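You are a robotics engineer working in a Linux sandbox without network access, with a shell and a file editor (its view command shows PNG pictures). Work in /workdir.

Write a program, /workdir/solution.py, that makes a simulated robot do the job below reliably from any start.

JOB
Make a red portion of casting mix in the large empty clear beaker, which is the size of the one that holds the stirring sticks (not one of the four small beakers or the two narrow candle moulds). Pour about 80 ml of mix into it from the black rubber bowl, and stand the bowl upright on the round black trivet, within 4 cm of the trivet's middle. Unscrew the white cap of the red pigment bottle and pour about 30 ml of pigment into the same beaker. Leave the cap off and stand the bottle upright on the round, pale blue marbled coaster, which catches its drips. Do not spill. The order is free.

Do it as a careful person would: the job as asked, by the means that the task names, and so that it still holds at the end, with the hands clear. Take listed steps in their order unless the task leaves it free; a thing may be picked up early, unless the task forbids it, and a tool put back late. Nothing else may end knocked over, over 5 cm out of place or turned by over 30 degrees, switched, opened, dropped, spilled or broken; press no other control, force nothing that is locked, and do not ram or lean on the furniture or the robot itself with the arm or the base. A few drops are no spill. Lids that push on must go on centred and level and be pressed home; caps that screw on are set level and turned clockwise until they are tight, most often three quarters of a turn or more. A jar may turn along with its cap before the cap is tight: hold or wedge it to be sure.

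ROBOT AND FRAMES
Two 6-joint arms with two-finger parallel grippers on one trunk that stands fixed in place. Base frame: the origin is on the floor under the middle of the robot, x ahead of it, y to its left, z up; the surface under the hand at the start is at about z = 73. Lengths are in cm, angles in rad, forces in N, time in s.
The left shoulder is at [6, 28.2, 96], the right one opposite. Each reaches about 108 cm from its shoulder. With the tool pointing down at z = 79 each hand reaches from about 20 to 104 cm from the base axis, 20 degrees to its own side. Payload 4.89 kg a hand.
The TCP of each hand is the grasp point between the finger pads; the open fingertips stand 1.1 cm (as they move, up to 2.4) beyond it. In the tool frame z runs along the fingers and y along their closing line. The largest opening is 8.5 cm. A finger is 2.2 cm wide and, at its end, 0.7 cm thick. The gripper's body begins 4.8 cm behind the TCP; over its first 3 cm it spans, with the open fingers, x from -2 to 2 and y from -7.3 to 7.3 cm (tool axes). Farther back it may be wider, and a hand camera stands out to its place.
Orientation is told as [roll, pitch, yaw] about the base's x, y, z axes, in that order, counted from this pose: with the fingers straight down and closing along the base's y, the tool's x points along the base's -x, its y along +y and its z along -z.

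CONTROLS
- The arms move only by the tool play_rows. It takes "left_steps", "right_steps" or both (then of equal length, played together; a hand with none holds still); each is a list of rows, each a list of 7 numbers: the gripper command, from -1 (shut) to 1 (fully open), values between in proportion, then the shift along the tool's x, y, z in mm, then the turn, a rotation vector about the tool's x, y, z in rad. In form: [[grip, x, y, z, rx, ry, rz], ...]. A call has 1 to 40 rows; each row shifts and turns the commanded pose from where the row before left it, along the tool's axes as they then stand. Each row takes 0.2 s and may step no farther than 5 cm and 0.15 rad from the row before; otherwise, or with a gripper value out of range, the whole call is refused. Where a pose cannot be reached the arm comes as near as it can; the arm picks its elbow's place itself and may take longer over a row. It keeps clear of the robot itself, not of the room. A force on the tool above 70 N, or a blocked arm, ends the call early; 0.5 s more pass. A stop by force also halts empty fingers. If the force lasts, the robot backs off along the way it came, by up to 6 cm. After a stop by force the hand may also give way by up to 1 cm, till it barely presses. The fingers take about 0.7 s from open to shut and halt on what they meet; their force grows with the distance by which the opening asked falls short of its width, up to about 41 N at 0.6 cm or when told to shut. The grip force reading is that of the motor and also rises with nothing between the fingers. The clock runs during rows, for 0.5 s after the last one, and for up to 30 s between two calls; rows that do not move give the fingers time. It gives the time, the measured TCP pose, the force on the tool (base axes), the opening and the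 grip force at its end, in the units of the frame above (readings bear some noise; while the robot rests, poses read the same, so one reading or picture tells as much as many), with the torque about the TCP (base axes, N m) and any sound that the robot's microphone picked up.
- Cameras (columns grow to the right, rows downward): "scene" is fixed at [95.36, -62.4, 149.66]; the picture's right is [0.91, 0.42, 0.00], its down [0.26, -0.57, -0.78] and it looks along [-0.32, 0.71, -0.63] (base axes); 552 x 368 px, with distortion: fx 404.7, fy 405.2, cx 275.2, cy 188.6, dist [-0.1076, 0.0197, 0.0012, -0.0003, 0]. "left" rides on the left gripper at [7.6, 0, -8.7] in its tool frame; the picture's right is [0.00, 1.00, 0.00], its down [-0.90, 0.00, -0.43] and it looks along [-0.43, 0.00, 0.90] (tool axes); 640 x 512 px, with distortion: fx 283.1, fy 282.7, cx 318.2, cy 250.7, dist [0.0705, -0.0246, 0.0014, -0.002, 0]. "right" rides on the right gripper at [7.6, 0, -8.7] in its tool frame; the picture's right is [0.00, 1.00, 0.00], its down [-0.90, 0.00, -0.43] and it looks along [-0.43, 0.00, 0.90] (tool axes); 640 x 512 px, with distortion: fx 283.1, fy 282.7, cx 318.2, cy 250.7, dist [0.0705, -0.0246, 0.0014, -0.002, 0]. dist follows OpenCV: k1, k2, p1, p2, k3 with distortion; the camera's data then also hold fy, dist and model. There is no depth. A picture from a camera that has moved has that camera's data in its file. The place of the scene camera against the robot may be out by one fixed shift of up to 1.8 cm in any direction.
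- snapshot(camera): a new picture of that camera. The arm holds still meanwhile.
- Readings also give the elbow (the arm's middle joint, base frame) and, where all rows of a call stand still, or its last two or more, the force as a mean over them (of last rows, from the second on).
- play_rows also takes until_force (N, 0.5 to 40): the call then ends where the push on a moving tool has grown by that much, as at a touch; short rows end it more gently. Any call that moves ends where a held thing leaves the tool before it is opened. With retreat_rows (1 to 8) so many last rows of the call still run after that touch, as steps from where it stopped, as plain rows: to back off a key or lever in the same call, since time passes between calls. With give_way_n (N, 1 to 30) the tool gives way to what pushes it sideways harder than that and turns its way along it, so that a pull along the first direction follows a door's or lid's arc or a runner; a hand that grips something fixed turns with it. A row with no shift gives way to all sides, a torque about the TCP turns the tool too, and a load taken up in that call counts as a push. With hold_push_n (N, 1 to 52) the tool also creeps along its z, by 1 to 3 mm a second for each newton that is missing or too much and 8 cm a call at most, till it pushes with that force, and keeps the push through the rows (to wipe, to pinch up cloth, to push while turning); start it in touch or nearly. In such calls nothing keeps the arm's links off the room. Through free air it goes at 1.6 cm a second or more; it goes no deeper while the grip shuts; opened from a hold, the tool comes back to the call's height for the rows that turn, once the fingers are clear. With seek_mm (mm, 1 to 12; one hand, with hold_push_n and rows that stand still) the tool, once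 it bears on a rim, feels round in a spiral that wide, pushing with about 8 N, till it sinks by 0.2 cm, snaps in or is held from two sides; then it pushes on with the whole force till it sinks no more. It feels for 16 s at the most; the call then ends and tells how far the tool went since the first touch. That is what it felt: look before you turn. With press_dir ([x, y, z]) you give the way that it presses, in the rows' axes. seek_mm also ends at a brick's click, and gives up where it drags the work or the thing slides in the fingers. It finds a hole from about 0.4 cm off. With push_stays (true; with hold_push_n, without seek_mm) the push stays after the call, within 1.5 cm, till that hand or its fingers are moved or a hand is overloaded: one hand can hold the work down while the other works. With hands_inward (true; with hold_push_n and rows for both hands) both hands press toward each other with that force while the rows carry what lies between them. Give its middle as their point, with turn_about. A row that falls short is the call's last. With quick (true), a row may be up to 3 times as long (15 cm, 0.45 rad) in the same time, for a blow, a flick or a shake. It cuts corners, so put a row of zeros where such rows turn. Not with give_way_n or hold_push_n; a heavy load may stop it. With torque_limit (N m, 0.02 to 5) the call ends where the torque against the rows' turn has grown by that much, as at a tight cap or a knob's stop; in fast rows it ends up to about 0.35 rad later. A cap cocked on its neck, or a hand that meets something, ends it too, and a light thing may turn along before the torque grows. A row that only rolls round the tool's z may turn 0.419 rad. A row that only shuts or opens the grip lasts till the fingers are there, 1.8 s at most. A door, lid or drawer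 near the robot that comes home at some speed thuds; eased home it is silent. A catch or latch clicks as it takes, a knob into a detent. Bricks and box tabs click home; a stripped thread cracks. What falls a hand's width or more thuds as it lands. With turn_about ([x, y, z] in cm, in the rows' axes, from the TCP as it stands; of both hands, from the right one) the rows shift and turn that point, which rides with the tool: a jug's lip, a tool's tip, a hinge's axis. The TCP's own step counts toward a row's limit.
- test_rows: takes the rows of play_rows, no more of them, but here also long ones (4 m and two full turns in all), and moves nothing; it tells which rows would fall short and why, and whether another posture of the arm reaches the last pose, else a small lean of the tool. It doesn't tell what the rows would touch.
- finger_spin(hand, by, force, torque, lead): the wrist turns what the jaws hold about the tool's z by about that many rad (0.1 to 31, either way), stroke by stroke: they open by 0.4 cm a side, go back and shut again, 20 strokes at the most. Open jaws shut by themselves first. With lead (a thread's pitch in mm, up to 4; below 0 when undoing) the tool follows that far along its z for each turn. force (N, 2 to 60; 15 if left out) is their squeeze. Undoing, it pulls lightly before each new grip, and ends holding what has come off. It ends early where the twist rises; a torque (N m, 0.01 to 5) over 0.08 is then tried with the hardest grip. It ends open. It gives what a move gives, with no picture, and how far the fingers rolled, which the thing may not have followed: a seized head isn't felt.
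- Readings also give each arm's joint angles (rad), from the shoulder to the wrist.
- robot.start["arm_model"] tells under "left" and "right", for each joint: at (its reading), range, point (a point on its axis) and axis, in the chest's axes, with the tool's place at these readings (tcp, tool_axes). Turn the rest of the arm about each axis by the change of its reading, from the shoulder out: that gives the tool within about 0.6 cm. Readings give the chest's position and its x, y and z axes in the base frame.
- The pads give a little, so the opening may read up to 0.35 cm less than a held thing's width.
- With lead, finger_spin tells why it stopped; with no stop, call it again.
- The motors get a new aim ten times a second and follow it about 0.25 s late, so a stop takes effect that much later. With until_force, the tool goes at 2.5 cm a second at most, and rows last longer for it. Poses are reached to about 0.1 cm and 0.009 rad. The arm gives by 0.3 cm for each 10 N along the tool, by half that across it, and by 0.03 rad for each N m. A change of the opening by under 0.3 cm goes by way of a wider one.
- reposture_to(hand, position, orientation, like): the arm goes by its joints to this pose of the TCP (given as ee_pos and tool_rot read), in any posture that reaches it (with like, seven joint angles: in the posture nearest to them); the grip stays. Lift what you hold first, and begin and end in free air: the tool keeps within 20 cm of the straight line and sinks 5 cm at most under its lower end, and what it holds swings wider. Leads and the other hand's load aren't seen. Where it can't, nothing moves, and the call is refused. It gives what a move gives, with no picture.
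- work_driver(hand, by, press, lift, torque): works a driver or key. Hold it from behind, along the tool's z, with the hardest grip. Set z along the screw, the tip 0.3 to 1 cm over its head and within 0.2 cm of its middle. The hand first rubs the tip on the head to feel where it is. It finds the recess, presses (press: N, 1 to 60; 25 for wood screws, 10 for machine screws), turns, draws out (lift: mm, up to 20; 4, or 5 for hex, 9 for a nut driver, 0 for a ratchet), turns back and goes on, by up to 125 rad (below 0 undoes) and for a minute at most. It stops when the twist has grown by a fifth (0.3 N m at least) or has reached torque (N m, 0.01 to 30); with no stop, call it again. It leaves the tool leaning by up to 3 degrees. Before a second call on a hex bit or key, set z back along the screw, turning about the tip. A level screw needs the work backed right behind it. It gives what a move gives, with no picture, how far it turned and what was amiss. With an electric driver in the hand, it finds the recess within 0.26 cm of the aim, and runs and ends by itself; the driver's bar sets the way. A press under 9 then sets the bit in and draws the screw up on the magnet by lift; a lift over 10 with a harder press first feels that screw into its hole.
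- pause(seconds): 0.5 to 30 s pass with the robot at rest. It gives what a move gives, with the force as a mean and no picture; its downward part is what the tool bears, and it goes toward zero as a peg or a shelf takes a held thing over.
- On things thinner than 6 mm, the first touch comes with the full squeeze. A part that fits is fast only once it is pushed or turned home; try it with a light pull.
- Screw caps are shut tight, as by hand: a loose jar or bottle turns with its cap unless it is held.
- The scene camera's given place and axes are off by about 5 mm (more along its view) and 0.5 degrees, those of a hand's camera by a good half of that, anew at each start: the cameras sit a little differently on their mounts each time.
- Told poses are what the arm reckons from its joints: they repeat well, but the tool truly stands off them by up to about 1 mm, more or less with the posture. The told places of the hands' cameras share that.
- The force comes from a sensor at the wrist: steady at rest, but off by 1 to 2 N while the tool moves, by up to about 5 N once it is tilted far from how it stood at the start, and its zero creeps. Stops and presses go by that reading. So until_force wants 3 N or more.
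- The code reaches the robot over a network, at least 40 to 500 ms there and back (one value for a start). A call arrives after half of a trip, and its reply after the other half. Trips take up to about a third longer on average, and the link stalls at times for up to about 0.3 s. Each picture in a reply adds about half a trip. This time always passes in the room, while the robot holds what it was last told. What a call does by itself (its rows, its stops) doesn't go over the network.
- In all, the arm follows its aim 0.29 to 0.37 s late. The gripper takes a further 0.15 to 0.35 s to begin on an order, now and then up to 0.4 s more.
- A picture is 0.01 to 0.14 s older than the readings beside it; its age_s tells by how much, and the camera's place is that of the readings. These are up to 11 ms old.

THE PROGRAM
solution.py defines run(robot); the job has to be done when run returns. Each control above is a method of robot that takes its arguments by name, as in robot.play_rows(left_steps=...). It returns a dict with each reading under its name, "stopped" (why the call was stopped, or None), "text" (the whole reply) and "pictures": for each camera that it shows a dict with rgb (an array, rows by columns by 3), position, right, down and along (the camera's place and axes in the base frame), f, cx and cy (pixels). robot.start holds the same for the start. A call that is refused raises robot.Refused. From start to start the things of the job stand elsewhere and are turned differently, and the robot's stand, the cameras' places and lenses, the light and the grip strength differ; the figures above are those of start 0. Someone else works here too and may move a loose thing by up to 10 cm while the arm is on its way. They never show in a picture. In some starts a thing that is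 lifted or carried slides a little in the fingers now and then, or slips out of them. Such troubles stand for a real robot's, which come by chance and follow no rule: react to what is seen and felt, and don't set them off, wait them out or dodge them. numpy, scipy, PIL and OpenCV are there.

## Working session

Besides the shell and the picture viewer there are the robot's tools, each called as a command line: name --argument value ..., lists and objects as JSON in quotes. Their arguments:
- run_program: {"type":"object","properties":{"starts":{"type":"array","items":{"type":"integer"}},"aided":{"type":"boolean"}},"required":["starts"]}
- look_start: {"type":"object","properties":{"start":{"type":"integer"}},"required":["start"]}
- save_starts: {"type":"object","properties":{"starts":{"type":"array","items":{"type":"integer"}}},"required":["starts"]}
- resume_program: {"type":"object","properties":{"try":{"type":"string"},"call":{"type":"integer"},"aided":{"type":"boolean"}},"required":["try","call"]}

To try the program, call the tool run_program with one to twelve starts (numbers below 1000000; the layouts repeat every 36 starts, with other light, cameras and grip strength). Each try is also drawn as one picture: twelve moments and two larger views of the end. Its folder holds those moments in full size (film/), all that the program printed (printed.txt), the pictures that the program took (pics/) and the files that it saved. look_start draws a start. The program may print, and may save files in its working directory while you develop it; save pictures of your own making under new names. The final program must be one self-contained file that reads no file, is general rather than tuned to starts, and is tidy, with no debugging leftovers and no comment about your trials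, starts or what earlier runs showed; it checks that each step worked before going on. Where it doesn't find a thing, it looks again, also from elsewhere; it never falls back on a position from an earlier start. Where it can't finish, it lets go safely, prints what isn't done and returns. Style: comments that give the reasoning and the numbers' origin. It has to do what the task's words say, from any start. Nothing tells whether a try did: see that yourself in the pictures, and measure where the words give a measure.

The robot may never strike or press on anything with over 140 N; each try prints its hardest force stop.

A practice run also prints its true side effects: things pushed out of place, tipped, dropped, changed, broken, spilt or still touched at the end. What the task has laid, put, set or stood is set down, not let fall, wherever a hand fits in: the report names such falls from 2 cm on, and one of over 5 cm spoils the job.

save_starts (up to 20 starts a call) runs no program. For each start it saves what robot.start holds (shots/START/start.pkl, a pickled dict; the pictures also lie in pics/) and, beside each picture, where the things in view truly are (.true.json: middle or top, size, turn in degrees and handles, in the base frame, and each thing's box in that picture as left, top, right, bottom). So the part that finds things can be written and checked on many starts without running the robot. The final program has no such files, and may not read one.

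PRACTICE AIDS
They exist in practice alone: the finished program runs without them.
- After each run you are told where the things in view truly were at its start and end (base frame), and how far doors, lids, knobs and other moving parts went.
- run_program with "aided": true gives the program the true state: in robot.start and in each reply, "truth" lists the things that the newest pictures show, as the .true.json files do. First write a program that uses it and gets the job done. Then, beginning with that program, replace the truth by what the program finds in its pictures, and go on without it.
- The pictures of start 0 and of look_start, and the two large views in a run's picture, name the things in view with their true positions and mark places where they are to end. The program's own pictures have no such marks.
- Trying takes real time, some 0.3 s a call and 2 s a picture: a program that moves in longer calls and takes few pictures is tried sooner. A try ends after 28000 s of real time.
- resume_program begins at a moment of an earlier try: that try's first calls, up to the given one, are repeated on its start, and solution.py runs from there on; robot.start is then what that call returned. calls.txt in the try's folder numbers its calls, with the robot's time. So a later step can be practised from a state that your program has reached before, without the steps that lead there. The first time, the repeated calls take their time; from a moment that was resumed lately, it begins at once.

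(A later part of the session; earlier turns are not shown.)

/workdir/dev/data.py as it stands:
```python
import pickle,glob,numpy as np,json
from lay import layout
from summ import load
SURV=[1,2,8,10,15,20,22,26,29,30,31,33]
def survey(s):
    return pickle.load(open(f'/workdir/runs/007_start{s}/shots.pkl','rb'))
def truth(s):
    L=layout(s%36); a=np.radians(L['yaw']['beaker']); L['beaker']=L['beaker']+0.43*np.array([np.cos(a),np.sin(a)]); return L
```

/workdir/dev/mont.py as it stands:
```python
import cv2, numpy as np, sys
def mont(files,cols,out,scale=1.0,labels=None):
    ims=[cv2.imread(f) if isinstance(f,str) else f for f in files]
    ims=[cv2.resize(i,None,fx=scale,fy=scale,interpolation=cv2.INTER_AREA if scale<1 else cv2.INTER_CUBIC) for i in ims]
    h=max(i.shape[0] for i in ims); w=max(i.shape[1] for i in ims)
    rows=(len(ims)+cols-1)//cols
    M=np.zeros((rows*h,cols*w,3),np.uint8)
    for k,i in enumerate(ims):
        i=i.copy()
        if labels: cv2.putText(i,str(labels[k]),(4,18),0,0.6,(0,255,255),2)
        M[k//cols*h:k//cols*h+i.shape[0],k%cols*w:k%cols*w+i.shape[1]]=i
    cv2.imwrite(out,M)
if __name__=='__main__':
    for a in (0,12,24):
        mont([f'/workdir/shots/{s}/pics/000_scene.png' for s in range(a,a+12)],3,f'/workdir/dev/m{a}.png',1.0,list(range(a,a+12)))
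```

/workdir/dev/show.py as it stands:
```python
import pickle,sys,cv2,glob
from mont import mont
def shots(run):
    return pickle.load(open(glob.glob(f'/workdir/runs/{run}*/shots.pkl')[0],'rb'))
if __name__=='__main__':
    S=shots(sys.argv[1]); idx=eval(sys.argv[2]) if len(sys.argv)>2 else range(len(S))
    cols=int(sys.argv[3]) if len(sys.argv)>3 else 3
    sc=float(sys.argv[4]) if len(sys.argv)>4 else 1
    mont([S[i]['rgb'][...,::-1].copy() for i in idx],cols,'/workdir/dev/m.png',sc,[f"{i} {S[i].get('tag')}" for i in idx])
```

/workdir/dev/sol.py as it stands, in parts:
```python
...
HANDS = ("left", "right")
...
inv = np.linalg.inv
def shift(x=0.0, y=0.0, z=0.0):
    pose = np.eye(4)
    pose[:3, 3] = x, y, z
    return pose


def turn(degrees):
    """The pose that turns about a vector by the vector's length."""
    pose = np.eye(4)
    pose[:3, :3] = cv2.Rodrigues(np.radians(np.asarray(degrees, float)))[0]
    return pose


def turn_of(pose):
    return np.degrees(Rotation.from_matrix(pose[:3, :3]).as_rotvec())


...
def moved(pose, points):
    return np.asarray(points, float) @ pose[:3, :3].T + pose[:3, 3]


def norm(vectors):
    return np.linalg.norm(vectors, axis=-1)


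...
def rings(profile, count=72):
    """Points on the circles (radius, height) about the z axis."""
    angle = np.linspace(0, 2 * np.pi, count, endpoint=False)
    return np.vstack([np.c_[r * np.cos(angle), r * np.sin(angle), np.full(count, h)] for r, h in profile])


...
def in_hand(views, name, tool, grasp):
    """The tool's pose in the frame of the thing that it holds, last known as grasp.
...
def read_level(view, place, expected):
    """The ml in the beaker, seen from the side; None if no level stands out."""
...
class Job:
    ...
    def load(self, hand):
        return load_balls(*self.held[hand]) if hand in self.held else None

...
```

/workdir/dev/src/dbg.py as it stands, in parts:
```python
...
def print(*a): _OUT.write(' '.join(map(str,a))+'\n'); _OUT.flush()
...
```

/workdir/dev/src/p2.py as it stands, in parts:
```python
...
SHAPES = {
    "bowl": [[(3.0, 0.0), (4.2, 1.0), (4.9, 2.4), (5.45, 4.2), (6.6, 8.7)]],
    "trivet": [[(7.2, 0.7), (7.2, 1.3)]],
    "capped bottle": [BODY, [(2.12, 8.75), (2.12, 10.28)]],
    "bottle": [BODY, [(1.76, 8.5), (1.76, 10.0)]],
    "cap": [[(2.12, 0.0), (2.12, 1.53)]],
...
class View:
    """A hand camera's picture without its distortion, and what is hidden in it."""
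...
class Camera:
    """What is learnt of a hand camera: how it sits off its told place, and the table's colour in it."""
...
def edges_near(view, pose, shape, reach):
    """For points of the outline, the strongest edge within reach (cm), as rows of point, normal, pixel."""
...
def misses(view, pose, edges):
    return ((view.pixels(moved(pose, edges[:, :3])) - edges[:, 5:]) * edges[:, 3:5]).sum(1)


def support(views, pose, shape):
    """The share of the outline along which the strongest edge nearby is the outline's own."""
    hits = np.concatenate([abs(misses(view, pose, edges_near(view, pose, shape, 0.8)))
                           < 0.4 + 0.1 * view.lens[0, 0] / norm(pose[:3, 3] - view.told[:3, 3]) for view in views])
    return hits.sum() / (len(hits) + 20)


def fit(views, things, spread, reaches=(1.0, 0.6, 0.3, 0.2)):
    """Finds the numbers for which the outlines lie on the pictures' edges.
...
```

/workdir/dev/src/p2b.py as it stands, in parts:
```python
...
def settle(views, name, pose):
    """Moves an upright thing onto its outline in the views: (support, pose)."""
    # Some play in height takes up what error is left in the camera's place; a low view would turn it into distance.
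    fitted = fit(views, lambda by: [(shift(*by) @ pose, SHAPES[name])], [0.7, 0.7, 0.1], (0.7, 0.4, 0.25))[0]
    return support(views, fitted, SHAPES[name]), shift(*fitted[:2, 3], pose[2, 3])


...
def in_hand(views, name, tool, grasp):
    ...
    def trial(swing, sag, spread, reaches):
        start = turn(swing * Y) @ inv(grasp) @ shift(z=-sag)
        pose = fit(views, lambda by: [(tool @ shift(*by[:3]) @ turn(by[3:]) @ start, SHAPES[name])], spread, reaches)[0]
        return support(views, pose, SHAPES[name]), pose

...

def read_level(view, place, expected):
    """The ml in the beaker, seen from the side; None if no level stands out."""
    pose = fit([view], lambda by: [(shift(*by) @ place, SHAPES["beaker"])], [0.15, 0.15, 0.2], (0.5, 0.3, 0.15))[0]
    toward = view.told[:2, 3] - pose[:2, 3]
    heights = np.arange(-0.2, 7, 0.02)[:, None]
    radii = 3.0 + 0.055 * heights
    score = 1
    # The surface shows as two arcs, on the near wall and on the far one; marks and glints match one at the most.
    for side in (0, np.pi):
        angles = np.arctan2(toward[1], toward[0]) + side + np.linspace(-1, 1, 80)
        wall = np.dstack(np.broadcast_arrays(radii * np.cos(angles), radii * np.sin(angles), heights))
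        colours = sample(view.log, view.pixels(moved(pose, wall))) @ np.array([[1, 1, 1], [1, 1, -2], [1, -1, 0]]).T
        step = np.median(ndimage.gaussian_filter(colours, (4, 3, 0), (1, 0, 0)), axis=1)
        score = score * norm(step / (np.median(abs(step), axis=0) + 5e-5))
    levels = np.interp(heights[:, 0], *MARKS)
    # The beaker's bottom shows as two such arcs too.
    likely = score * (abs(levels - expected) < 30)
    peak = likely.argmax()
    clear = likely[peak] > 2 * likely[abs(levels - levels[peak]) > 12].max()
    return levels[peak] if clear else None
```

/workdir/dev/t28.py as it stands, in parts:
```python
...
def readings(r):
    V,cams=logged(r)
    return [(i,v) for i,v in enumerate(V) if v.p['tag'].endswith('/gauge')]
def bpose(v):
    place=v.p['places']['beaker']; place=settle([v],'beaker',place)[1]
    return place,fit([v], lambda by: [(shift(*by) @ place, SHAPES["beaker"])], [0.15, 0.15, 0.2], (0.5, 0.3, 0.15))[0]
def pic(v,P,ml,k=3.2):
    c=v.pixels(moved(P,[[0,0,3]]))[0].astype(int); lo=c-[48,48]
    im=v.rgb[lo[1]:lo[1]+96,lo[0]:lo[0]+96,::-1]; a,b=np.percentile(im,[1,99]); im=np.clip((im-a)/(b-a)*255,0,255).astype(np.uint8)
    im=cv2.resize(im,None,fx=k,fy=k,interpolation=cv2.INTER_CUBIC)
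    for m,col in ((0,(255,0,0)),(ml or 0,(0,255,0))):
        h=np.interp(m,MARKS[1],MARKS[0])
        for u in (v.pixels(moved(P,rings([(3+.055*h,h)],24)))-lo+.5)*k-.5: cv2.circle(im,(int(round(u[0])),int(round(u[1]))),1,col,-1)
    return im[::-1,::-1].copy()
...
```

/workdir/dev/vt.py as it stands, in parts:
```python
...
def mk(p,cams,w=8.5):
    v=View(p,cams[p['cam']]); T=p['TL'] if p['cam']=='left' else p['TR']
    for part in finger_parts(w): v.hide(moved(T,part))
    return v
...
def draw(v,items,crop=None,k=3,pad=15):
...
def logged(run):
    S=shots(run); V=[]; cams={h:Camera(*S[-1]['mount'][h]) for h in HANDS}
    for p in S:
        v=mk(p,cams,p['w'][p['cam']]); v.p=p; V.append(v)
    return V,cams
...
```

```bash
cd /workdir/dev; cat vt.py | head -40; cat > t40.py <<'E'
from t28 import *
ims=[];lab=[]
for r in sys.argv[1:]:
    txt=r
    for i,v in readings(r):
        place,P=bpose(v); ml=read_level(v,place,sum(v.p['poured'].values()))
        txt+=' | %d %s %s %.0f'%(i,place[:2,3].round(2),P[:3,3].round(2),ml or -1)
        ims.append(pic(v,P,ml,4.2)); lab.append('%s:%d %.0f'%(r[9:],i,ml or -1))
    print(txt)
mont(ims,3,'m.png',1,lab)
E
python3 t40.py 019_start184
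```

```text
import time,sys
for f in ('p1','p2','p2b','p3'): exec(open(f'/workdir/dev/src/{f}.py').read())
from show import shots
from mont import mont
from data import *
def mk(p,cams,w=8.5):
    v=View(p,cams[p['cam']]); T=p['TL'] if p['cam']=='left' else p['TR']
    for part in finger_parts(w): v.hide(moved(T,part))
    return v
def views(s):
    cams={h:Camera(np.eye(4)) for h in HANDS}
    V=[mk(p,cams) for p in survey(s)]
    for c in cams.values():
        c.grey=np.percentile(np.vstack([v.rgb[::4,::4][v.shown[::4,::4]>0] for v in V[:10] if v.camera is c]),60,axis=0).astype(np.float32)
    return V,cams
def draw(v,items,crop=None,k=3,pad=15):
    im=np.clip(v.rgb[...,::-1],0,255).astype(np.uint8); im[v.shown==0]//=2
    P=np.vstack([v.pixels(moved(T,c)) for T,sh in items for c,_ in outline(v,T,sh)])
    lo=np.clip(P.min(0)-pad,0,[600,480]).astype(int); hi=np.clip(P.max(0)+pad,lo+20,[640,512]).astype(int)
    if crop is None: lo=np.array([0,0]); hi=np.array([640,512]); k=1
    else: k=crop/max(hi-lo)
    im=cv2.resize(im[lo[1]:hi[1],lo[0]:hi[0]],None,fx=k,fy=k,interpolation=cv2.INTER_CUBIC)
    for u in ((P-lo+.5)*k-.5)[::3]: cv2.circle(im,(int(round(u[0])),int(round(u[1]))),1,(0,255,0),-1)
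    return im
def logged(run):
    S=shots(run); V=[]; cams={h:Camera(*S[-1]['mount'][h]) for h in HANDS}
    for p in S:
        v=mk(p,cams,p['w'][p['cam']]); v.p=p; V.append(v)
    return V,cams
def tru(p,name):
    t=p['truth']; t=t['things'] if isinstance(t,dict) else t
    n={'bowl':'rubber mixing bowl','beaker':'large beaker','trivet':'trivet','coaster':'blue marbled coaster','bottle':'pigment bottle','capped bottle':'pigment bottle'}[name]
    x=[x for x in t if x['name']==n][0]; c=np.array((x.get('centre') or x.get('top'))[:2]); a=np.radians(x['yaw'])
    return c+(0.43*np.array([np.cos(a),np.sin(a)]) if name=='beaker' else 0)
019_start184 | 20 [57.77 -2.11] [57.75 -2.11 72.97] -1 | 22 [57.47 -2.36] [57.45 -2.38 73.  ] 48 | 24 [57.47 -2.36] [57.45 -2.37 73.  ] 81 | 66 [57.76 -2.17] [57.78 -2.14 72.97] 70 | 68 [57.78 -2.14] [57.8  -2.1  72.95] 80 | 70 [57.76 -2.17] [57.77 -2.14 72.98] 100
```

View /workdir/dev/m.png

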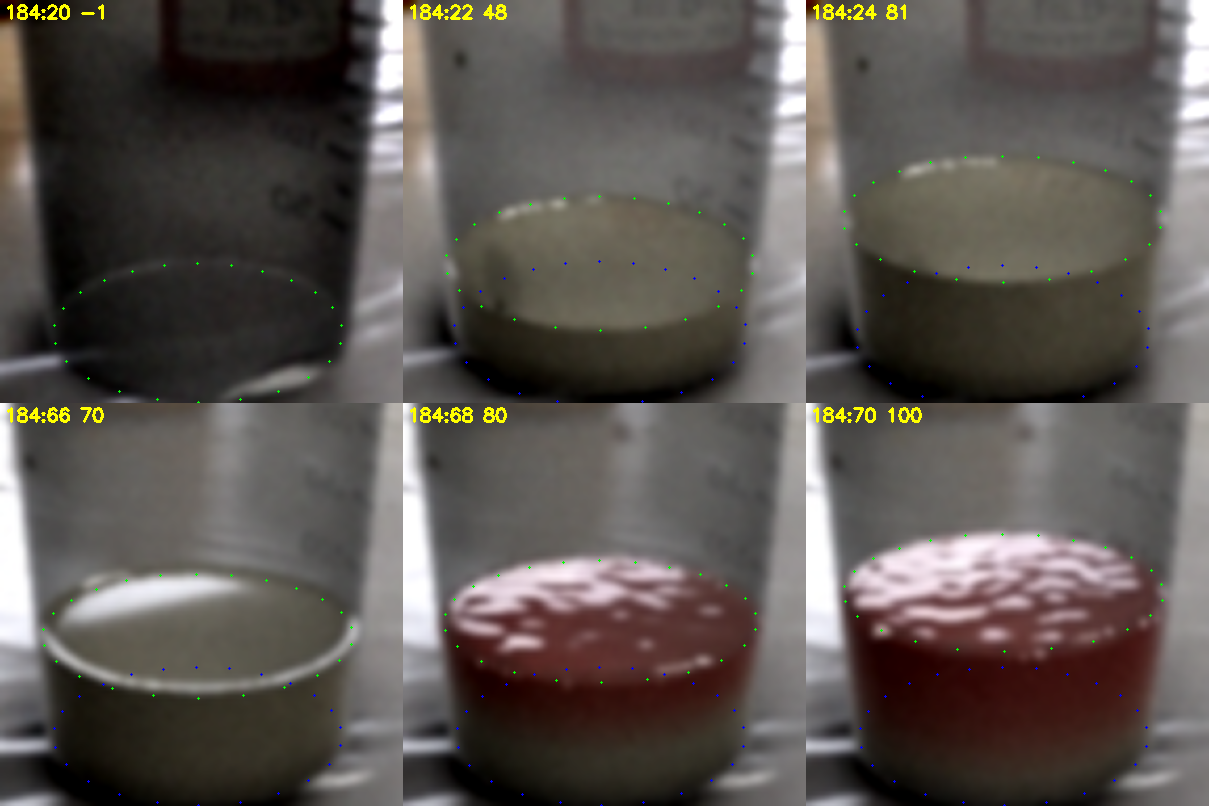

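```bash
cd /workdir/dev; cat > t41.py <<'E'
from t28 import *
import glob,inspect,pickle
src=open('src/p2b.py').read(); a=src.index('def read_level'); body=src[a:]
body=body.replace('def read_level(view, place, expected)','def rl(view, pose, expected)')
body='\n'.join(l for l in body.split('\n') if not l.startswith('    pose = fit'))
exec(body)
def F(v,place,sp=[0.15,0.15,0.2],re=(0.5,0.3,0.15)): return fit([v], lambda by: [(shift(*by) @ place, SHAPES["beaker"])], sp, re)[0]
res={}
for d in sorted(glob.glob('/workdir/runs/01[479]_*')):
    r=d.split('/')[-1]; V,cams=logged(r)
    groups=[]
    for i,v in enumerate(V):
        if v.p['tag'].endswith('/gauge'):
            if not groups or i-groups[-1][-1]>2: groups.append([])
            groups[-1].append(i)
    out={}
    for var in 'ABCDE':
        seq=[]
        for g in groups:
            place=V[g[0]].p['places']['beaker']; high=V[g[0]-2].p['places']['beaker']; L=[]
            for k,i in enumerate(g):
                v=V[i]; e=sum(v.p['poured'].values())
                if var=='A': place=settle([v],'beaker',place)[1]; P=F(v,place)
                if var=='B': P=F(v,place)
                if var=='C' and k==0: P=F(v,place)
                if var=='D' and k==0: P=F(v,high,[.05,.05,.1])
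                if var=='E' and k==0: P=place
                L.append(rl(v,P,e) if e else 0)
            seq.append((list(V[g[0]].p['held'].values())[0][0],[np.nan if x is None else x for x in L]))
        bowl=[L for n,L in seq if n=='bowl'][-1]; bot=[L for n,L in seq if n=='bottle']
        out[var]=(bowl[-1],bot[0][0],bot[-1][-1]-bot[0][0])
    res[r]=out
    print(r,' | '.join(f'{k} {a:.0f} {b:.0f} {c:.0f}' for k,(a,b,c) in out.items()),flush=True)
for var in 'ABCDE':
    d=np.array([o[var][0]-o[var][1] for o in res.values()]); print(var,np.nanmean(d).round(2),np.nanstd(d).round(2),np.nanmax(abs(d)).round(1),np.isnan(d).sum())
E
time python3 t41.py
```

```text
014_start108 A 80 79 30 | B 79 79 30 | C 79 79 30 | D 79 80 30 | E 74 81 30
014_start110 A 83 83 30 | B 83 83 30 | C 80 83 30 | D 85 83 30 | E 78 81 30
014_start124 A 78 79 28 | B 78 79 28 | C 80 79 29 | D 82 78 29 | E 76 77 29
014_start125 A 80 78 29 | B 78 78 29 | C 76 78 29 | D 76 78 29 | E 83 81 29
014_start130 A 78 82 31 | B 78 80 32 | C 77 80 32 | D 78 78 32 | E 74 78 32Traceback (most recent call last):
  File "/workdir/dev/t41.py", line 31, in <module>
    out[var]=(bowl[-1],bot[0][0],bot[-1][-1]-bot[0][0])
                       ~~~^^^
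IndexError: list index out of range

real	0m12.522s
user	0m11.479s
sys	0m6.534s
```

```bash
cd /workdir/dev; cat > t42.py <<'E'
from vt import *
V,cams=logged(sys.argv[1]); ims=[];lab=[]
for i in map(int,sys.argv[2:]):
    v=V[i]; h,(n,g)=list(V[i+1].p['held'].items())[0] if V[i+1].p['held'] else list(v.p['held'].items())[0]
    T=(v.p['TL'] if h=='left' else v.p['TR'])@inv(g)
    ims.append(draw(v,[(T,SHAPES[n])])); lab.append('%d %.2f'%(i,support([v],T,SHAPES[n])))
mont(ims,3,'m2.png',0.8,lab)
E
python3 t42.py 019_start200 16 19 21 24 25 48
```

```text
(no output)
```

View /workdir/dev/m2.png

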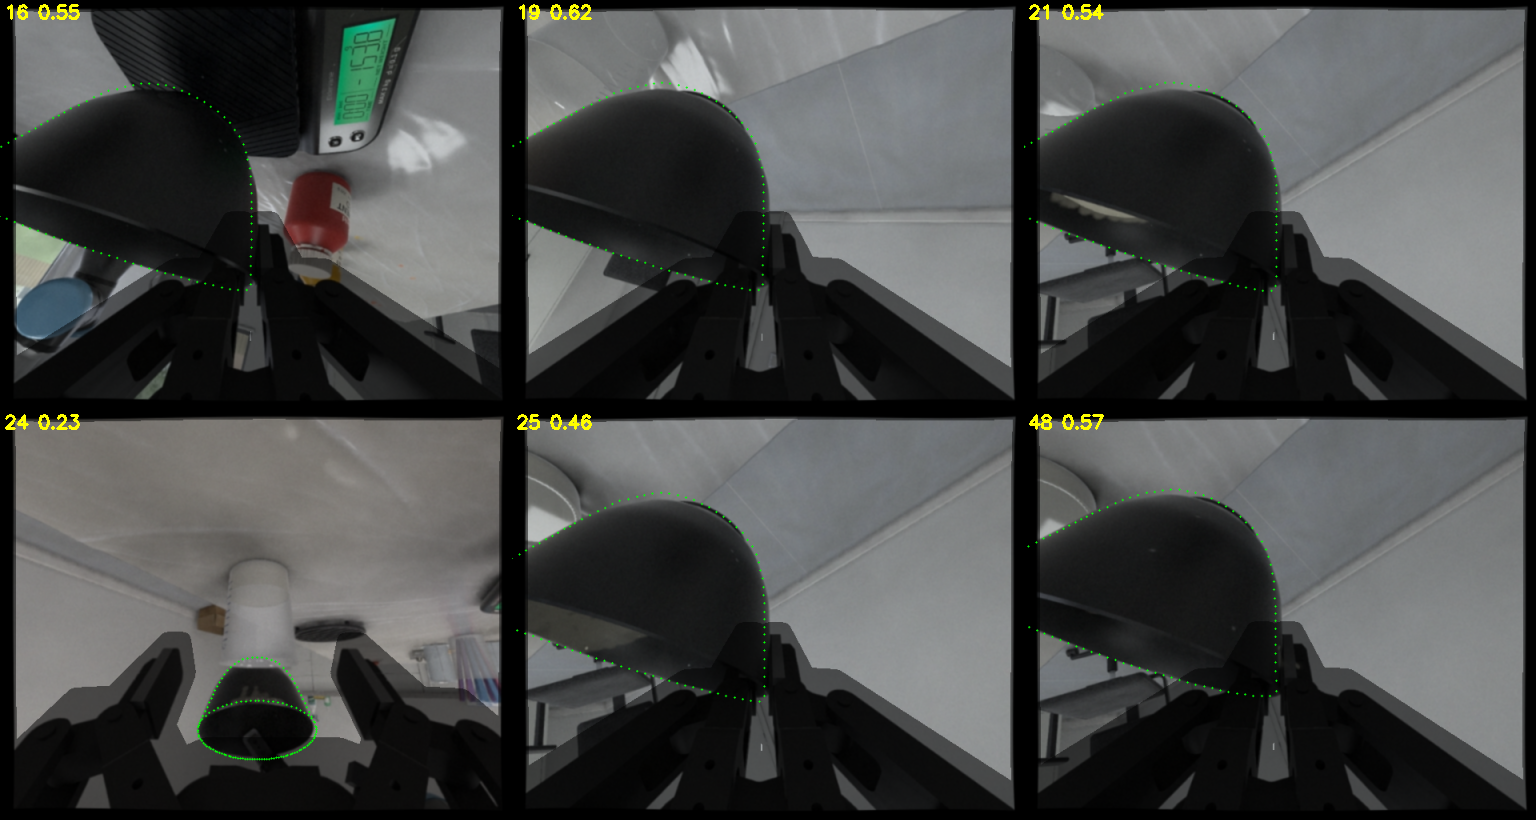

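```bash
cd /workdir/dev; sed -i "s/    r=d.split('\/')\[-1\]; V,cams=logged(r)/    r=d.split('\/')[-1]\n    if r=='014_start131': continue\n    V,cams=logged(r)/" t41.py; (OMP_NUM_THREADS=1 python3 t41.py > o1.txt 2>&1 &) 
cat > t43.py <<'E'
from vt import *
import glob,pickle
sets=[]
for d in sorted(glob.glob('/workdir/runs/01[79]_*')):
    r=d.split('/')[-1]; S=shots(r); cams={h:Camera(*S[-1]['mount'][h]) for h in HANDS}
    for i,p in enumerate(S):
        if p['tag'].endswith('/gauge') and list(p['held'].values())[0][0]=='bowl':
            h,(n,g)=list(S[i+2]['held'].items())[0]; q=S[i+1]
            vs=[mk(x,cams,x['w'][x['cam']]) for x in (q,p)]
            sets.append((r,vs,(q['TL'] if h=='left' else q['TR'])@inv(g),g,q['w'][h])); 
            print(r,h,np.degrees(np.arcsin(g[2,0])).round(),q['w'][h],[round(support([v],sets[-1][2],SHAPES['bowl']),2) for v in vs]); break
pickle.dump([(r,[(v.rgb,v.shown,v.lens,v.told,v.camera.mount) for v in vs],T,g,w) for r,vs,T,g,w in sets],open('/tmp/bowlsets.pkl','wb'))
E
OMP_NUM_THREADS=1 python3 t43.py; sleep 45; cat o1.txt
```

```text
017_start147 left 0.0 0.35 [np.float64(0.74), np.float64(0.38)]
017_start150 right 1.0 0.52 [np.float64(0.79), np.float64(0.51)]
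017_start153 right 1.0 0.52 [np.float64(0.76), np.float64(0.52)]
017_start154 left -0.0 0.41 [np.float64(0.66), np.float64(0.54)]
017_start155 right 1.0 0.47 [np.float64(0.8), np.float64(0.58)]
017_start156 right 0.0 0.49 [np.float64(0.64), np.float64(0.48)]
017_start158 left 0.0 0.35 [np.float64(0.81), np.float64(0.49)]
017_start163 left 0.0 0.47 [np.float64(0.76), np.float64(0.09)]
017_start167 right 0.0 0.41 [np.float64(0.83), np.float64(0.21)]
017_start169 right 0.0 0.41 [np.float64(0.82), np.float64(0.18)]
017_start171 left 1.0 0.31 [np.float64(0.74), np.float64(0.25)]
017_start172 left -1.0 0.49 [np.float64(0.8), np.float64(0.27)]
019_start181 right 1.0 0.47 [np.float64(0.74), np.float64(0.65)]
019_start184 left 1.0 0.27 [np.float64(0.78), np.float64(0.37)]
019_start187 left -1.0 0.4 [np.float64(0.83), np.float64(0.15)]
019_start189 left -1.0 0.48 [np.float64(0.77), np.float64(0.68)]
019_start192 right -1.0 0.35 [np.float64(0.72), np.float64(0.64)]
019_start195 right -16.0 0.4 [np.float64(0.65), np.float64(0.37)]
019_start199 left -0.0 0.48 [np.float64(0.78), np.float64(0.4)]
019_start200 left -37.0 0.64 [np.float64(0.54), np.float64(0.26)]
019_start203 right 0.0 0.48 [np.float64(0.77), np.float64(0.24)]
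019_start206 right 2.0 0.29 [np.float64(0.77), np.float64(0.57)]
019_start210 right 0.0 0.29 [np.float64(0.72), np.float64(0.71)]
019_start214 right 0.0 0.49 [np.float64(0.83), np.float64(0.05)]
014_start108 A 80 79 30 | B 79 79 30 | C 79 79 30 | D 79 80 30 | E 74 81 30
014_start110 A 83 83 30 | B 83 83 30 | C 80 83 30 | D 85 83 30 | E 78 81 30
014_start124 A 78 79 28 | B 78 79 28 | C 80 79 29 | D 82 78 29 | E 76 77 29
014_start125 A 80 78 29 | B 78 78 29 | C 76 78 29 | D 76 78 29 | E 83 81 29
014_start130 A 78 82 31 | B 78 80 32 | C 77 80 32 | D 78 78 32 | E 74 78 32
014_start132 A 88 84 29 | B 84 84 30 | C 84 84 30 | D 85 83 30 | E 83 86 29
014_start134 A 78 77 32 | B 78 77 32 | C 77 77 33 | D 78 78 32 | E 81 74 32
014_start140 A 77 83 28 | B 76 83 28 | C 76 83 28 | D 76 83 28 | E 77 84 28
017_start147 A 79 74 28 | B 73 74 28 | C 75 74 28 | D 75 74 27 | E 73 74 27
017_start150 A 76 76 31 | B 76 76 31 | C 74 76 31 | D 75 76 31 | E 74 75 31
017_start153 A 83 86 32 | B 80 85 33 | C 79 85 33 | D 79 84 33 | E 79 84 32
017_start154 A 76 84 32 | B 76 84 31 | C 74 84 32 | D 78 84 31 | E 76 86 32
017_start155 A 77 79 30 | B 77 79 30 | C 76 79 30 | D 76 78 31 | E 77 78 30
017_start156 A 79 81 32 | B 78 81 32 | C 78 81 32 | D 77 81 32 | E 80 79 32
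017_start158 A 81 82 28 | B 80 83 25 | C 79 83 25 | D 84 83 25 | E 74 81 26
017_start163 A 78 78 29 | B 77 78 29 | C 74 78 29 | D 74 78 29 | E 74 79 29
017_start167 A 80 74 31 | B 78 74 31 | C 77 74 31 | D 78 74 31 | E 77 76 31
017_start169 A 76 75 29 | B 76 75 29 | C 74 75 29 | D 74 75 28 | E 73 75 29
017_start171 A 79 77 28 | B 74 78 28 | C 77 78 28 | D 73 78 28 | E 75 76 28
017_start172 A 76 71 28 | B 69 70 28 | C 70 70 28 | D 72 72 28 | E 69 69 28
019_start181 A 81 81 29 | B 81 81 29 | C 80 81 29 | D 81 76 33 | E 79 74 33
019_start184 A 81 70 30 | B 76 70 30 | C 76 70 30 | D 77 69 30 | E 74 69 30
019_start187 A 84 86 33 | B 81 87 35 | C 81 87 35 | D 84 87 35 | E 81 88 35
019_start189 A 76 78 29 | B 75 78 28 | C 72 78 28 | D 72 76 29 | E 70 77 28
019_start192 A 79 79 31 | B 79 79 30 | C 78 79 30 | D 79 79 30 | E 78 77 30
019_start195 A 77 74 29 | B 75 74 29 | C 74 74 29 | D 74 74 29 | E 76 79 29
019_start199 A 79 83 31 | B 78 83 32 | C 76 83 32 | D 78 84 31 | E 76 84 31
019_start200 A 82 81 31 | B 82 82 30 | C 82 82 30 | D 83 82 30 | E 83 84 31
019_start203 A 76 74 31 | B 74 75 30 | C 74 75 30 | D 74 74 31 | E 70 76 30
019_start206 A 79 78 30 | B 78 78 30 | C 78 78 30 | D 78 79 30 | E 79 74 31
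019_start210 A 79 78 30 | B 78 79 31 | C 76 79 30 | D 76 79 31 | E 77 79 30
019_start214 A 84 88 29 | B 83 88 35 | C 81 88 35 | D 82 nan nan | E 82 89 35
A 0.28 3.68 11.4 0
B -1.44 2.88 8.2 0
C -2.1 3.29 10.1 0
D -1.06 3.33 7.6 1
E -2.22 4.12 9.5 0
```

```bash
cd /workdir/dev; cat > t44.py <<'E'
from vt import *
import pickle
from scipy.optimize import least_squares
S=pickle.load(open('/tmp/bowlsets.pkl','rb')); sets=[]
for r,vs,T,g,w in S:
    V=[]
    for rgb,shown,lens,told,mount in vs:
        v=View.__new__(View); v.rgb,v.shown,v.lens,v.told,v.camera=rgb,shown,lens,told,Camera(mount); v.log=np.log(rgb+20); V.append(v)
    sets.append([r,V,T,g])
if __name__=='__main__':
    ims=[];lab=[]
    for r,V,T,g in sets:
        if r[-3:] in('163','214','187','200','195','210'):
            im=draw(V[1],[(T,SHAPES['bowl'])],crop=400); ims.append(np.clip(im*1.6,0,255).astype(np.uint8)); lab.append(r[-3:])
            im=draw(V[0],[(T,SHAPES['bowl'])],crop=400); ims.append(np.clip(im*1.6,0,255).astype(np.uint8)); lab.append(r[-3:])
    mont(ims,4,'m.png',1,lab)
E
python3 t44.py
```

```text
(no output)
```

View /workdir/dev/m.png

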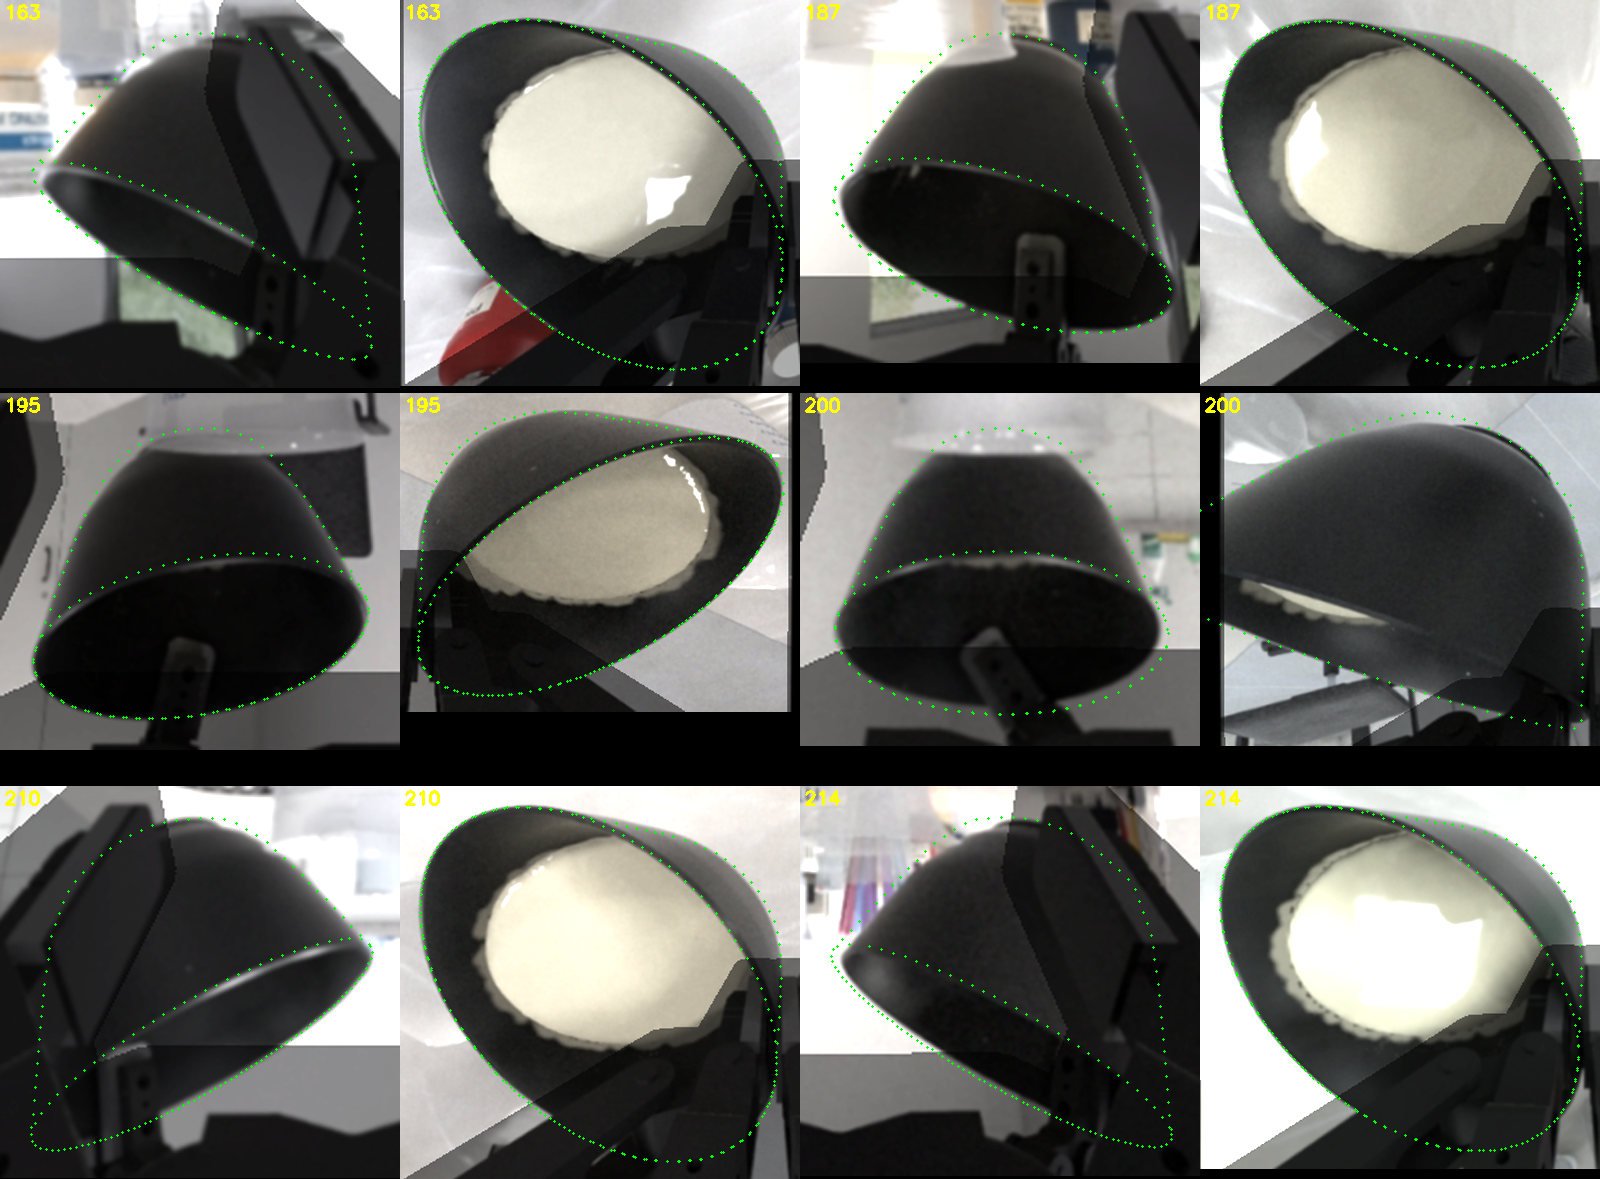

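```bash
cd /workdir/dev; cat > t45.py <<'E'
from t44 import *
items=[(v,T) for r,V,T,g in sets for v in V]
for r in ('019_start200','019_start195'):
    V,cams=logged(r)
    for i,v in enumerate(V[:-1]):
        if v.p['tag'].endswith('regauge') and V[i+1].p['held']:
            h,(n,g)=list(V[i+1].p['held'].items())[0]
            if n=='bowl': items.append((v,(v.p['TL'] if h=='left' else v.p['TR'])@inv(g)))
print(len(items))
H=np.array([0,1.0,1.7,2.4,3.3,4.2,6.4,8.7]); R=np.interp(H,*np.array(SHAPES['bowl'][0]).T[::-1])
for it in range(8):
    sh=[list(zip(R,H))]; A=np.zeros((len(H),len(H))); b=np.zeros(len(H)); su=[]
    for v,T0 in items:
        T=fit([v],lambda by:[(T0@shift(*by[:3])@turn(by[3:]),sh)],[.2,.2,.2,1.5,1.5,.1],(.5,.3,.15))[0]
        su.append(support([v],T,sh))
        e=edges_near(v,T,sh,.4); m=misses(v,T,e)
        J=[]
        for k in range(len(H)):
            w=np.interp(e[:,2],H,np.eye(len(H))[k]); e2=e.copy(); e2[:,:2]*=1+(.01*w/norm(e[:,:2]))[:,None]; J.append((misses(v,T,e2)-m)/.01)
        P=[(misses(v,T@shift(*d[:3])@turn(d[3:]),e)-m)/.01 for d in np.diag([.2,.2,.2,1.5,1.5,.1])*.01]
        J=np.array(J).T; P=np.array(P).T; w=.1/(1+(m/2)**2)
        D=inv(T0)@T; x0=np.r_[D[:3,3]/.2,turn_of(D)/[1.5,1.5,100]]
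        PP=P.T*w@P+np.eye(6); JP=J.T*w@P
        A+=J.T*w@J-JP@np.linalg.solve(PP,JP.T); b+=J.T*w@m-JP@np.linalg.solve(PP,P.T*w@m+x0)
    print(R.round(2),np.mean(su[:48:2]).round(3),np.mean(su[1:48:2]).round(3),np.round(su[48:],2))
    R=R-np.linalg.solve(A+np.diag([10]*7+[1e5]),b)
E
OMP_NUM_THREADS=1 python3 t45.py
```

```text
67
[3.   4.2  4.55 4.9  5.18 5.45 6.01 6.6 ] 0.775 0.659 [0.6  0.61 0.59 0.55 0.51 0.53 0.62 0.54 0.57 0.62 0.58 0.61 0.63 0.55
 0.63 0.69 0.68 0.67 0.67]
[3.03 4.11 4.43 4.88 5.23 5.55 6.07 6.6 ] 0.837 0.679 [0.67 0.7  0.64 0.64 0.56 0.57 0.66 0.59 0.68 0.69 0.61 0.66 0.66 0.59
 0.76 0.79 0.82 0.75 0.76]
[3.04 4.02 4.3  4.83 5.24 5.58 6.11 6.59] 0.848 0.705 [0.77 0.84 0.79 0.72 0.76 0.74 0.84 0.78 0.71 0.85 0.81 0.88 0.86 0.75
 0.78 0.8  0.84 0.86 0.85]
[3.08 3.96 4.24 4.79 5.24 5.58 6.12 6.59] 0.853 0.722 [0.8  0.89 0.85 0.84 0.81 0.77 0.86 0.82 0.86 0.89 0.87 0.88 0.88 0.84
 0.82 0.84 0.85 0.85 0.85]
[3.1  3.92 4.24 4.76 5.24 5.58 6.13 6.59] 0.852 0.739 [0.81 0.89 0.85 0.84 0.82 0.75 0.89 0.83 0.72 0.9  0.87 0.88 0.89 0.84
 0.82 0.85 0.85 0.84 0.86]
[3.1  3.9  4.28 4.75 5.24 5.58 6.13 6.59] 0.853 0.746 [0.8  0.89 0.85 0.84 0.81 0.76 0.88 0.81 0.73 0.9  0.85 0.89 0.89 0.85
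 0.83 0.84 0.86 0.84 0.86]
[3.1  3.89 4.33 4.74 5.24 5.58 6.12 6.59] 0.853 0.748 [0.8  0.9  0.86 0.83 0.82 0.76 0.89 0.82 0.74 0.9  0.85 0.88 0.89 0.84
 0.82 0.84 0.86 0.85 0.86]
[3.1  3.88 4.37 4.74 5.23 5.58 6.12 6.59] 0.853 0.76 [0.79 0.9  0.86 0.86 0.84 0.77 0.88 0.84 0.74 0.9  0.87 0.89 0.89 0.84
 0.83 0.84 0.86 0.86 0.86]
```

```bash
cd /workdir/dev; cat ed.py; cat t38.py; echo ----; cat t37.py
```

```text
def sub(f,a,b):
    f='/workdir/dev/src/'+f; s=open(f).read(); assert s.count(a)==1,(f,a,s.count(a)); open(f,'w').write(s.replace(a,b))
def between(f,a,b,new):
    f='/workdir/dev/src/'+f; s=open(f).read(); assert s.count(a)==1,(f,a,s.count(a)); i=s.index(a); j=s.index(b,i) if b else len(s); open(f,'w').write(s[:i]+new+s[j:])
from vt import *
_s=support; SU=[]
def support(*a): SU.append(_s(*a)); return SU[-1]
import vt; vt.support=support
for r in sys.argv[1:]:
    S=shots(r); cams={h:Camera(*S[-1]['mount'][h]) for h in HANDS}
    for k,p in enumerate(S):
        if p['tag'].endswith('regauge'):
            vs=[mk(q,cams,q['w'][q['cam']]) for q in [p]+([S[k-1]] if S[k-1]['tag'].endswith('/gauge') else [])]
            h=p['cam']; T=p['TL'] if h=='left' else p['TR']; n,g=p['held'][h]; t=time.time(); g2=in_hand(vs,n,T,g); t=time.time()-t
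            if SU[-1]<.57:
                e=''
                if p['truth'] and g2 is not None:
                    tt=p['truth']; tt=tt['things'] if isinstance(tt,dict) else tt; x=[x for x in tt if x['name']==('rubber mixing bowl' if n=='bowl' else 'pigment bottle')][0]
                    e=(moved(T@inv(g2),[0,0,4.4 if n=='bowl' else 5])-x['centre']).round(1)
                print(r[-8:],k,n,len(vs),np.round(SU[-7:],2),None if g2 is None else ((g2-g)[:3,3].round(1).tolist(),turn_of(inv(g)@g2).round().tolist()),e,'%.1fs'%t)
----
exec(open('/workdir/dev/mc.py').read().split("if __name__=='__main__'")[0])
nm=['sh']*3+['up']*7+['elb']*2+['fore']*8+['w1']*3+['w2']*3+['w3']*2+(['fing']*4+['body'])*2+['body']*3+['cam']*2+['box']
def val(P,place,opts,step):
    top=(-10,)
    for h in HANDS:
        for pitch,ht in opts:
            g=shift(-.4,0,ht)@pitched(pitch)
            for d in range(-80,81,step):
                pose=place@turn(d*Z); r,sw=P.room(h,[pose@WAY_IN@g,pose@g],8.5,('bottle','capped bottle','coaster'))
                if r>top[0]: top=(r,h,pitch,d,sw)
    return top
for k in map(int,sys.argv[1:]):
    J,_=world(k); P=J.planner; P.places['bowl']=P.top('trivet'); print(k,P.places['scale'][:2,3],P.places['coaster'][:2,3])
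    for y in range(-20,31,7):
        row=''
        for x in (100,103,106,109):
            pl=shift(x,y,TABLE+.95); a=val(P,pl,((55,5.8),(45,5.2),(35,4.8)),10); b=val(P,pl,((55,5.8),(50,5.6),(45,5.6),(40,5.6),(35,5.4)),5); w=''
            if -10<a[0]<0.5:
                posts=P.clutter+[P.post(n) for n in ('scale','beaker','bowl')]; M=np.array([[gap_to_posts(s[None],[q]) for q in posts] for s in a[4]]); i,j=np.unravel_index(M.argmin(),M.shape); w=f'{nm[i%44]}-{j}'
            row+=' | %5.1f %5.1f %-8s'%(min(a[0],9),min(b[0],9),w)
        print('%3d'%y,row)
```

```bash
cd /workdir/dev; cat > t46.py <<'E'
from vt import *
import glob,vt
_s=support; SU=[]
def support(*a): SU.append(_s(*a)); return SU[-1]
vt.support=support
OLD=[[(3.0, 0.0), (4.2, 1.0), (4.9, 2.4), (5.45, 4.2), (6.6, 8.7)]]; NEW=[[(3.1, 0.0), (3.9, 1.0), (4.75, 2.4), (5.23, 3.3), (5.58, 4.2), (6.12, 6.4), (6.6, 8.7)]]
SHAPES['bowl']=NEW
runs=sorted(glob.glob('/workdir/runs/01[79]_*'))[int(sys.argv[1])::2]
for d in runs:
    r=d.split('/')[-1]; S=shots(r); cams={h:Camera(*S[-1]['mount'][h]) for h in HANDS}; g=None; own=[]; txt=''
    for k,p in enumerate(S):
        if not p['held']: g=None
        if p['tag'].endswith('regauge') and p['held'][p['cam']][0]=='bowl':
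            vs=[mk(q,cams,q['w'][q['cam']]) for q in [p]+([S[k-1]] if S[k-1]['tag'].endswith('/gauge') else [])]
            h=p['cam']; T=p['TL'] if h=='left' else p['TR']; g=p['held'][h][1] if g is None else g
            g2=in_hand(vs,'bowl',T,g); own.append(SU[-1]); g=g if g2 is None else g2
            if len(vs)==2 and S[k+1]['held']:
                A,B=T@inv(g),T@inv(S[k+1]['held'][h][1]); ax=B[:3,2]*[1,1,0]; ax/=norm(ax)
                lip=lambda P: (lambda q:q[q[:,2].argmin()])(moved(P,rings([(6.45,8.75)],720)))
                txt+=' | %.1f %.2f %.2f'%(np.degrees(np.arccos(A[2,2])-np.arccos(B[2,2])),(lip(A)-lip(B))@ax,(lip(A)-lip(B))[2])
    print(r[-3:],'%.2f'%min(own),txt,flush=True)
E
(OMP_NUM_THREADS=1 python3 t46.py 0 > o1.txt &) ; OMP_NUM_THREADS=1 python3 t46.py 1; sleep 5; cat o1.txt; grep -h -A2 "dip 47.9" /workdir/runs/01[479]*/log.txt | grep read_level | awk '{print $NF}' | python3 -c "
import sys,numpy as np; a=np.array([float(x) for x in sys.stdin if x.strip()!='None']); print(len(a),a.mean(),a.std(),a.min(),a.max())"
```

```text
150 0.79  | 0.1 -0.03 0.04 | 0.3 -0.04 0.06 | 0.1 -0.02 0.02
154 0.76  | 0.2 -0.01 0.01 | 0.1 0.00 0.00 | -0.0 -0.01 0.05
156 0.75  | 0.2 -0.04 0.04 | 0.1 -0.01 0.01 | 0.0 -0.01 0.00
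163 0.70  | 0.7 -0.08 0.15 | 1.6 -0.11 0.21 | 2.2 -0.10 0.19
169 0.76  | 0.4 -0.06 0.10 | 0.3 -0.03 0.05 | 0.2 -0.02 0.03
172 0.74  | 0.1 -0.01 0.01 | 0.0 -0.02 0.03 | 0.1 -0.02 0.03
184 0.76  | -0.0 -0.00 -0.01 | 0.0 -0.01 0.00 | 0.2 -0.01 0.00
189 0.79  | 0.2 -0.02 0.02 | 0.1 -0.02 0.01 | 0.0 -0.01 0.01
195 0.80  | 0.3 -0.05 0.06 | 0.1 -0.01 0.01 | 0.0 0.01 -0.01
200 0.60  | -0.5 -0.15 0.03 | -0.2 -0.15 0.02 | 0.0 -0.13 0.07 | 0.7 -0.17 0.20 | -0.6 -0.18 0.46 | -1.6 -0.15 0.45
206 0.81  | 0.1 -0.02 0.02 | 0.1 -0.01 0.02 | 0.1 -0.03 0.04
214 0.81  | 0.1 -0.03 0.05 | 0.1 -0.03 0.06 | 0.0 -0.03 0.06 | 0.0 -0.03 0.08
147 0.76  | 0.2 -0.03 0.02 | 0.2 -0.04 0.04 | 0.2 -0.09 0.17
153 0.78  | 0.1 -0.02 0.05 | 0.1 -0.02 0.03 | 0.1 -0.02 0.03
155 0.71  | 0.0 -0.01 0.01 | 0.2 -0.01 0.01 | 0.2 -0.02 0.03
158 0.71  | 0.2 -0.04 0.06 | 0.2 -0.03 0.05 | 0.2 -0.03 0.05
167 0.75  | 0.2 -0.06 0.11 | 0.2 -0.03 0.08 | 0.2 -0.03 0.05
171 0.69  | 0.1 -0.01 0.02 | -0.0 -0.01 0.01 | -0.1 -0.04 0.09
181 0.77  | 0.2 -0.02 0.02 | 0.2 -0.02 0.02 | 0.3 -0.02 0.02
187 0.82  | 0.5 -0.05 0.09 | 0.1 0.00 0.00 | 0.4 0.04 -0.08 | 0.2 0.03 -0.06
192 0.79  | 0.1 -0.03 0.03 | 0.1 -0.03 0.03 | 0.1 -0.03 0.03
199 0.75  | 0.1 -0.03 0.04 | -0.0 -0.08 0.14 | -0.0 -0.08 0.15
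203 0.74  | 0.3 -0.04 0.05 | 0.3 -0.05 0.07 | 0.4 -0.05 0.06
210 0.78  | 0.1 -0.01 0.02 | 0.1 -0.02 0.03 | 0.1 -0.02 0.02
12 44.76999999999999 5.76861479617652 35.15 53.48
```

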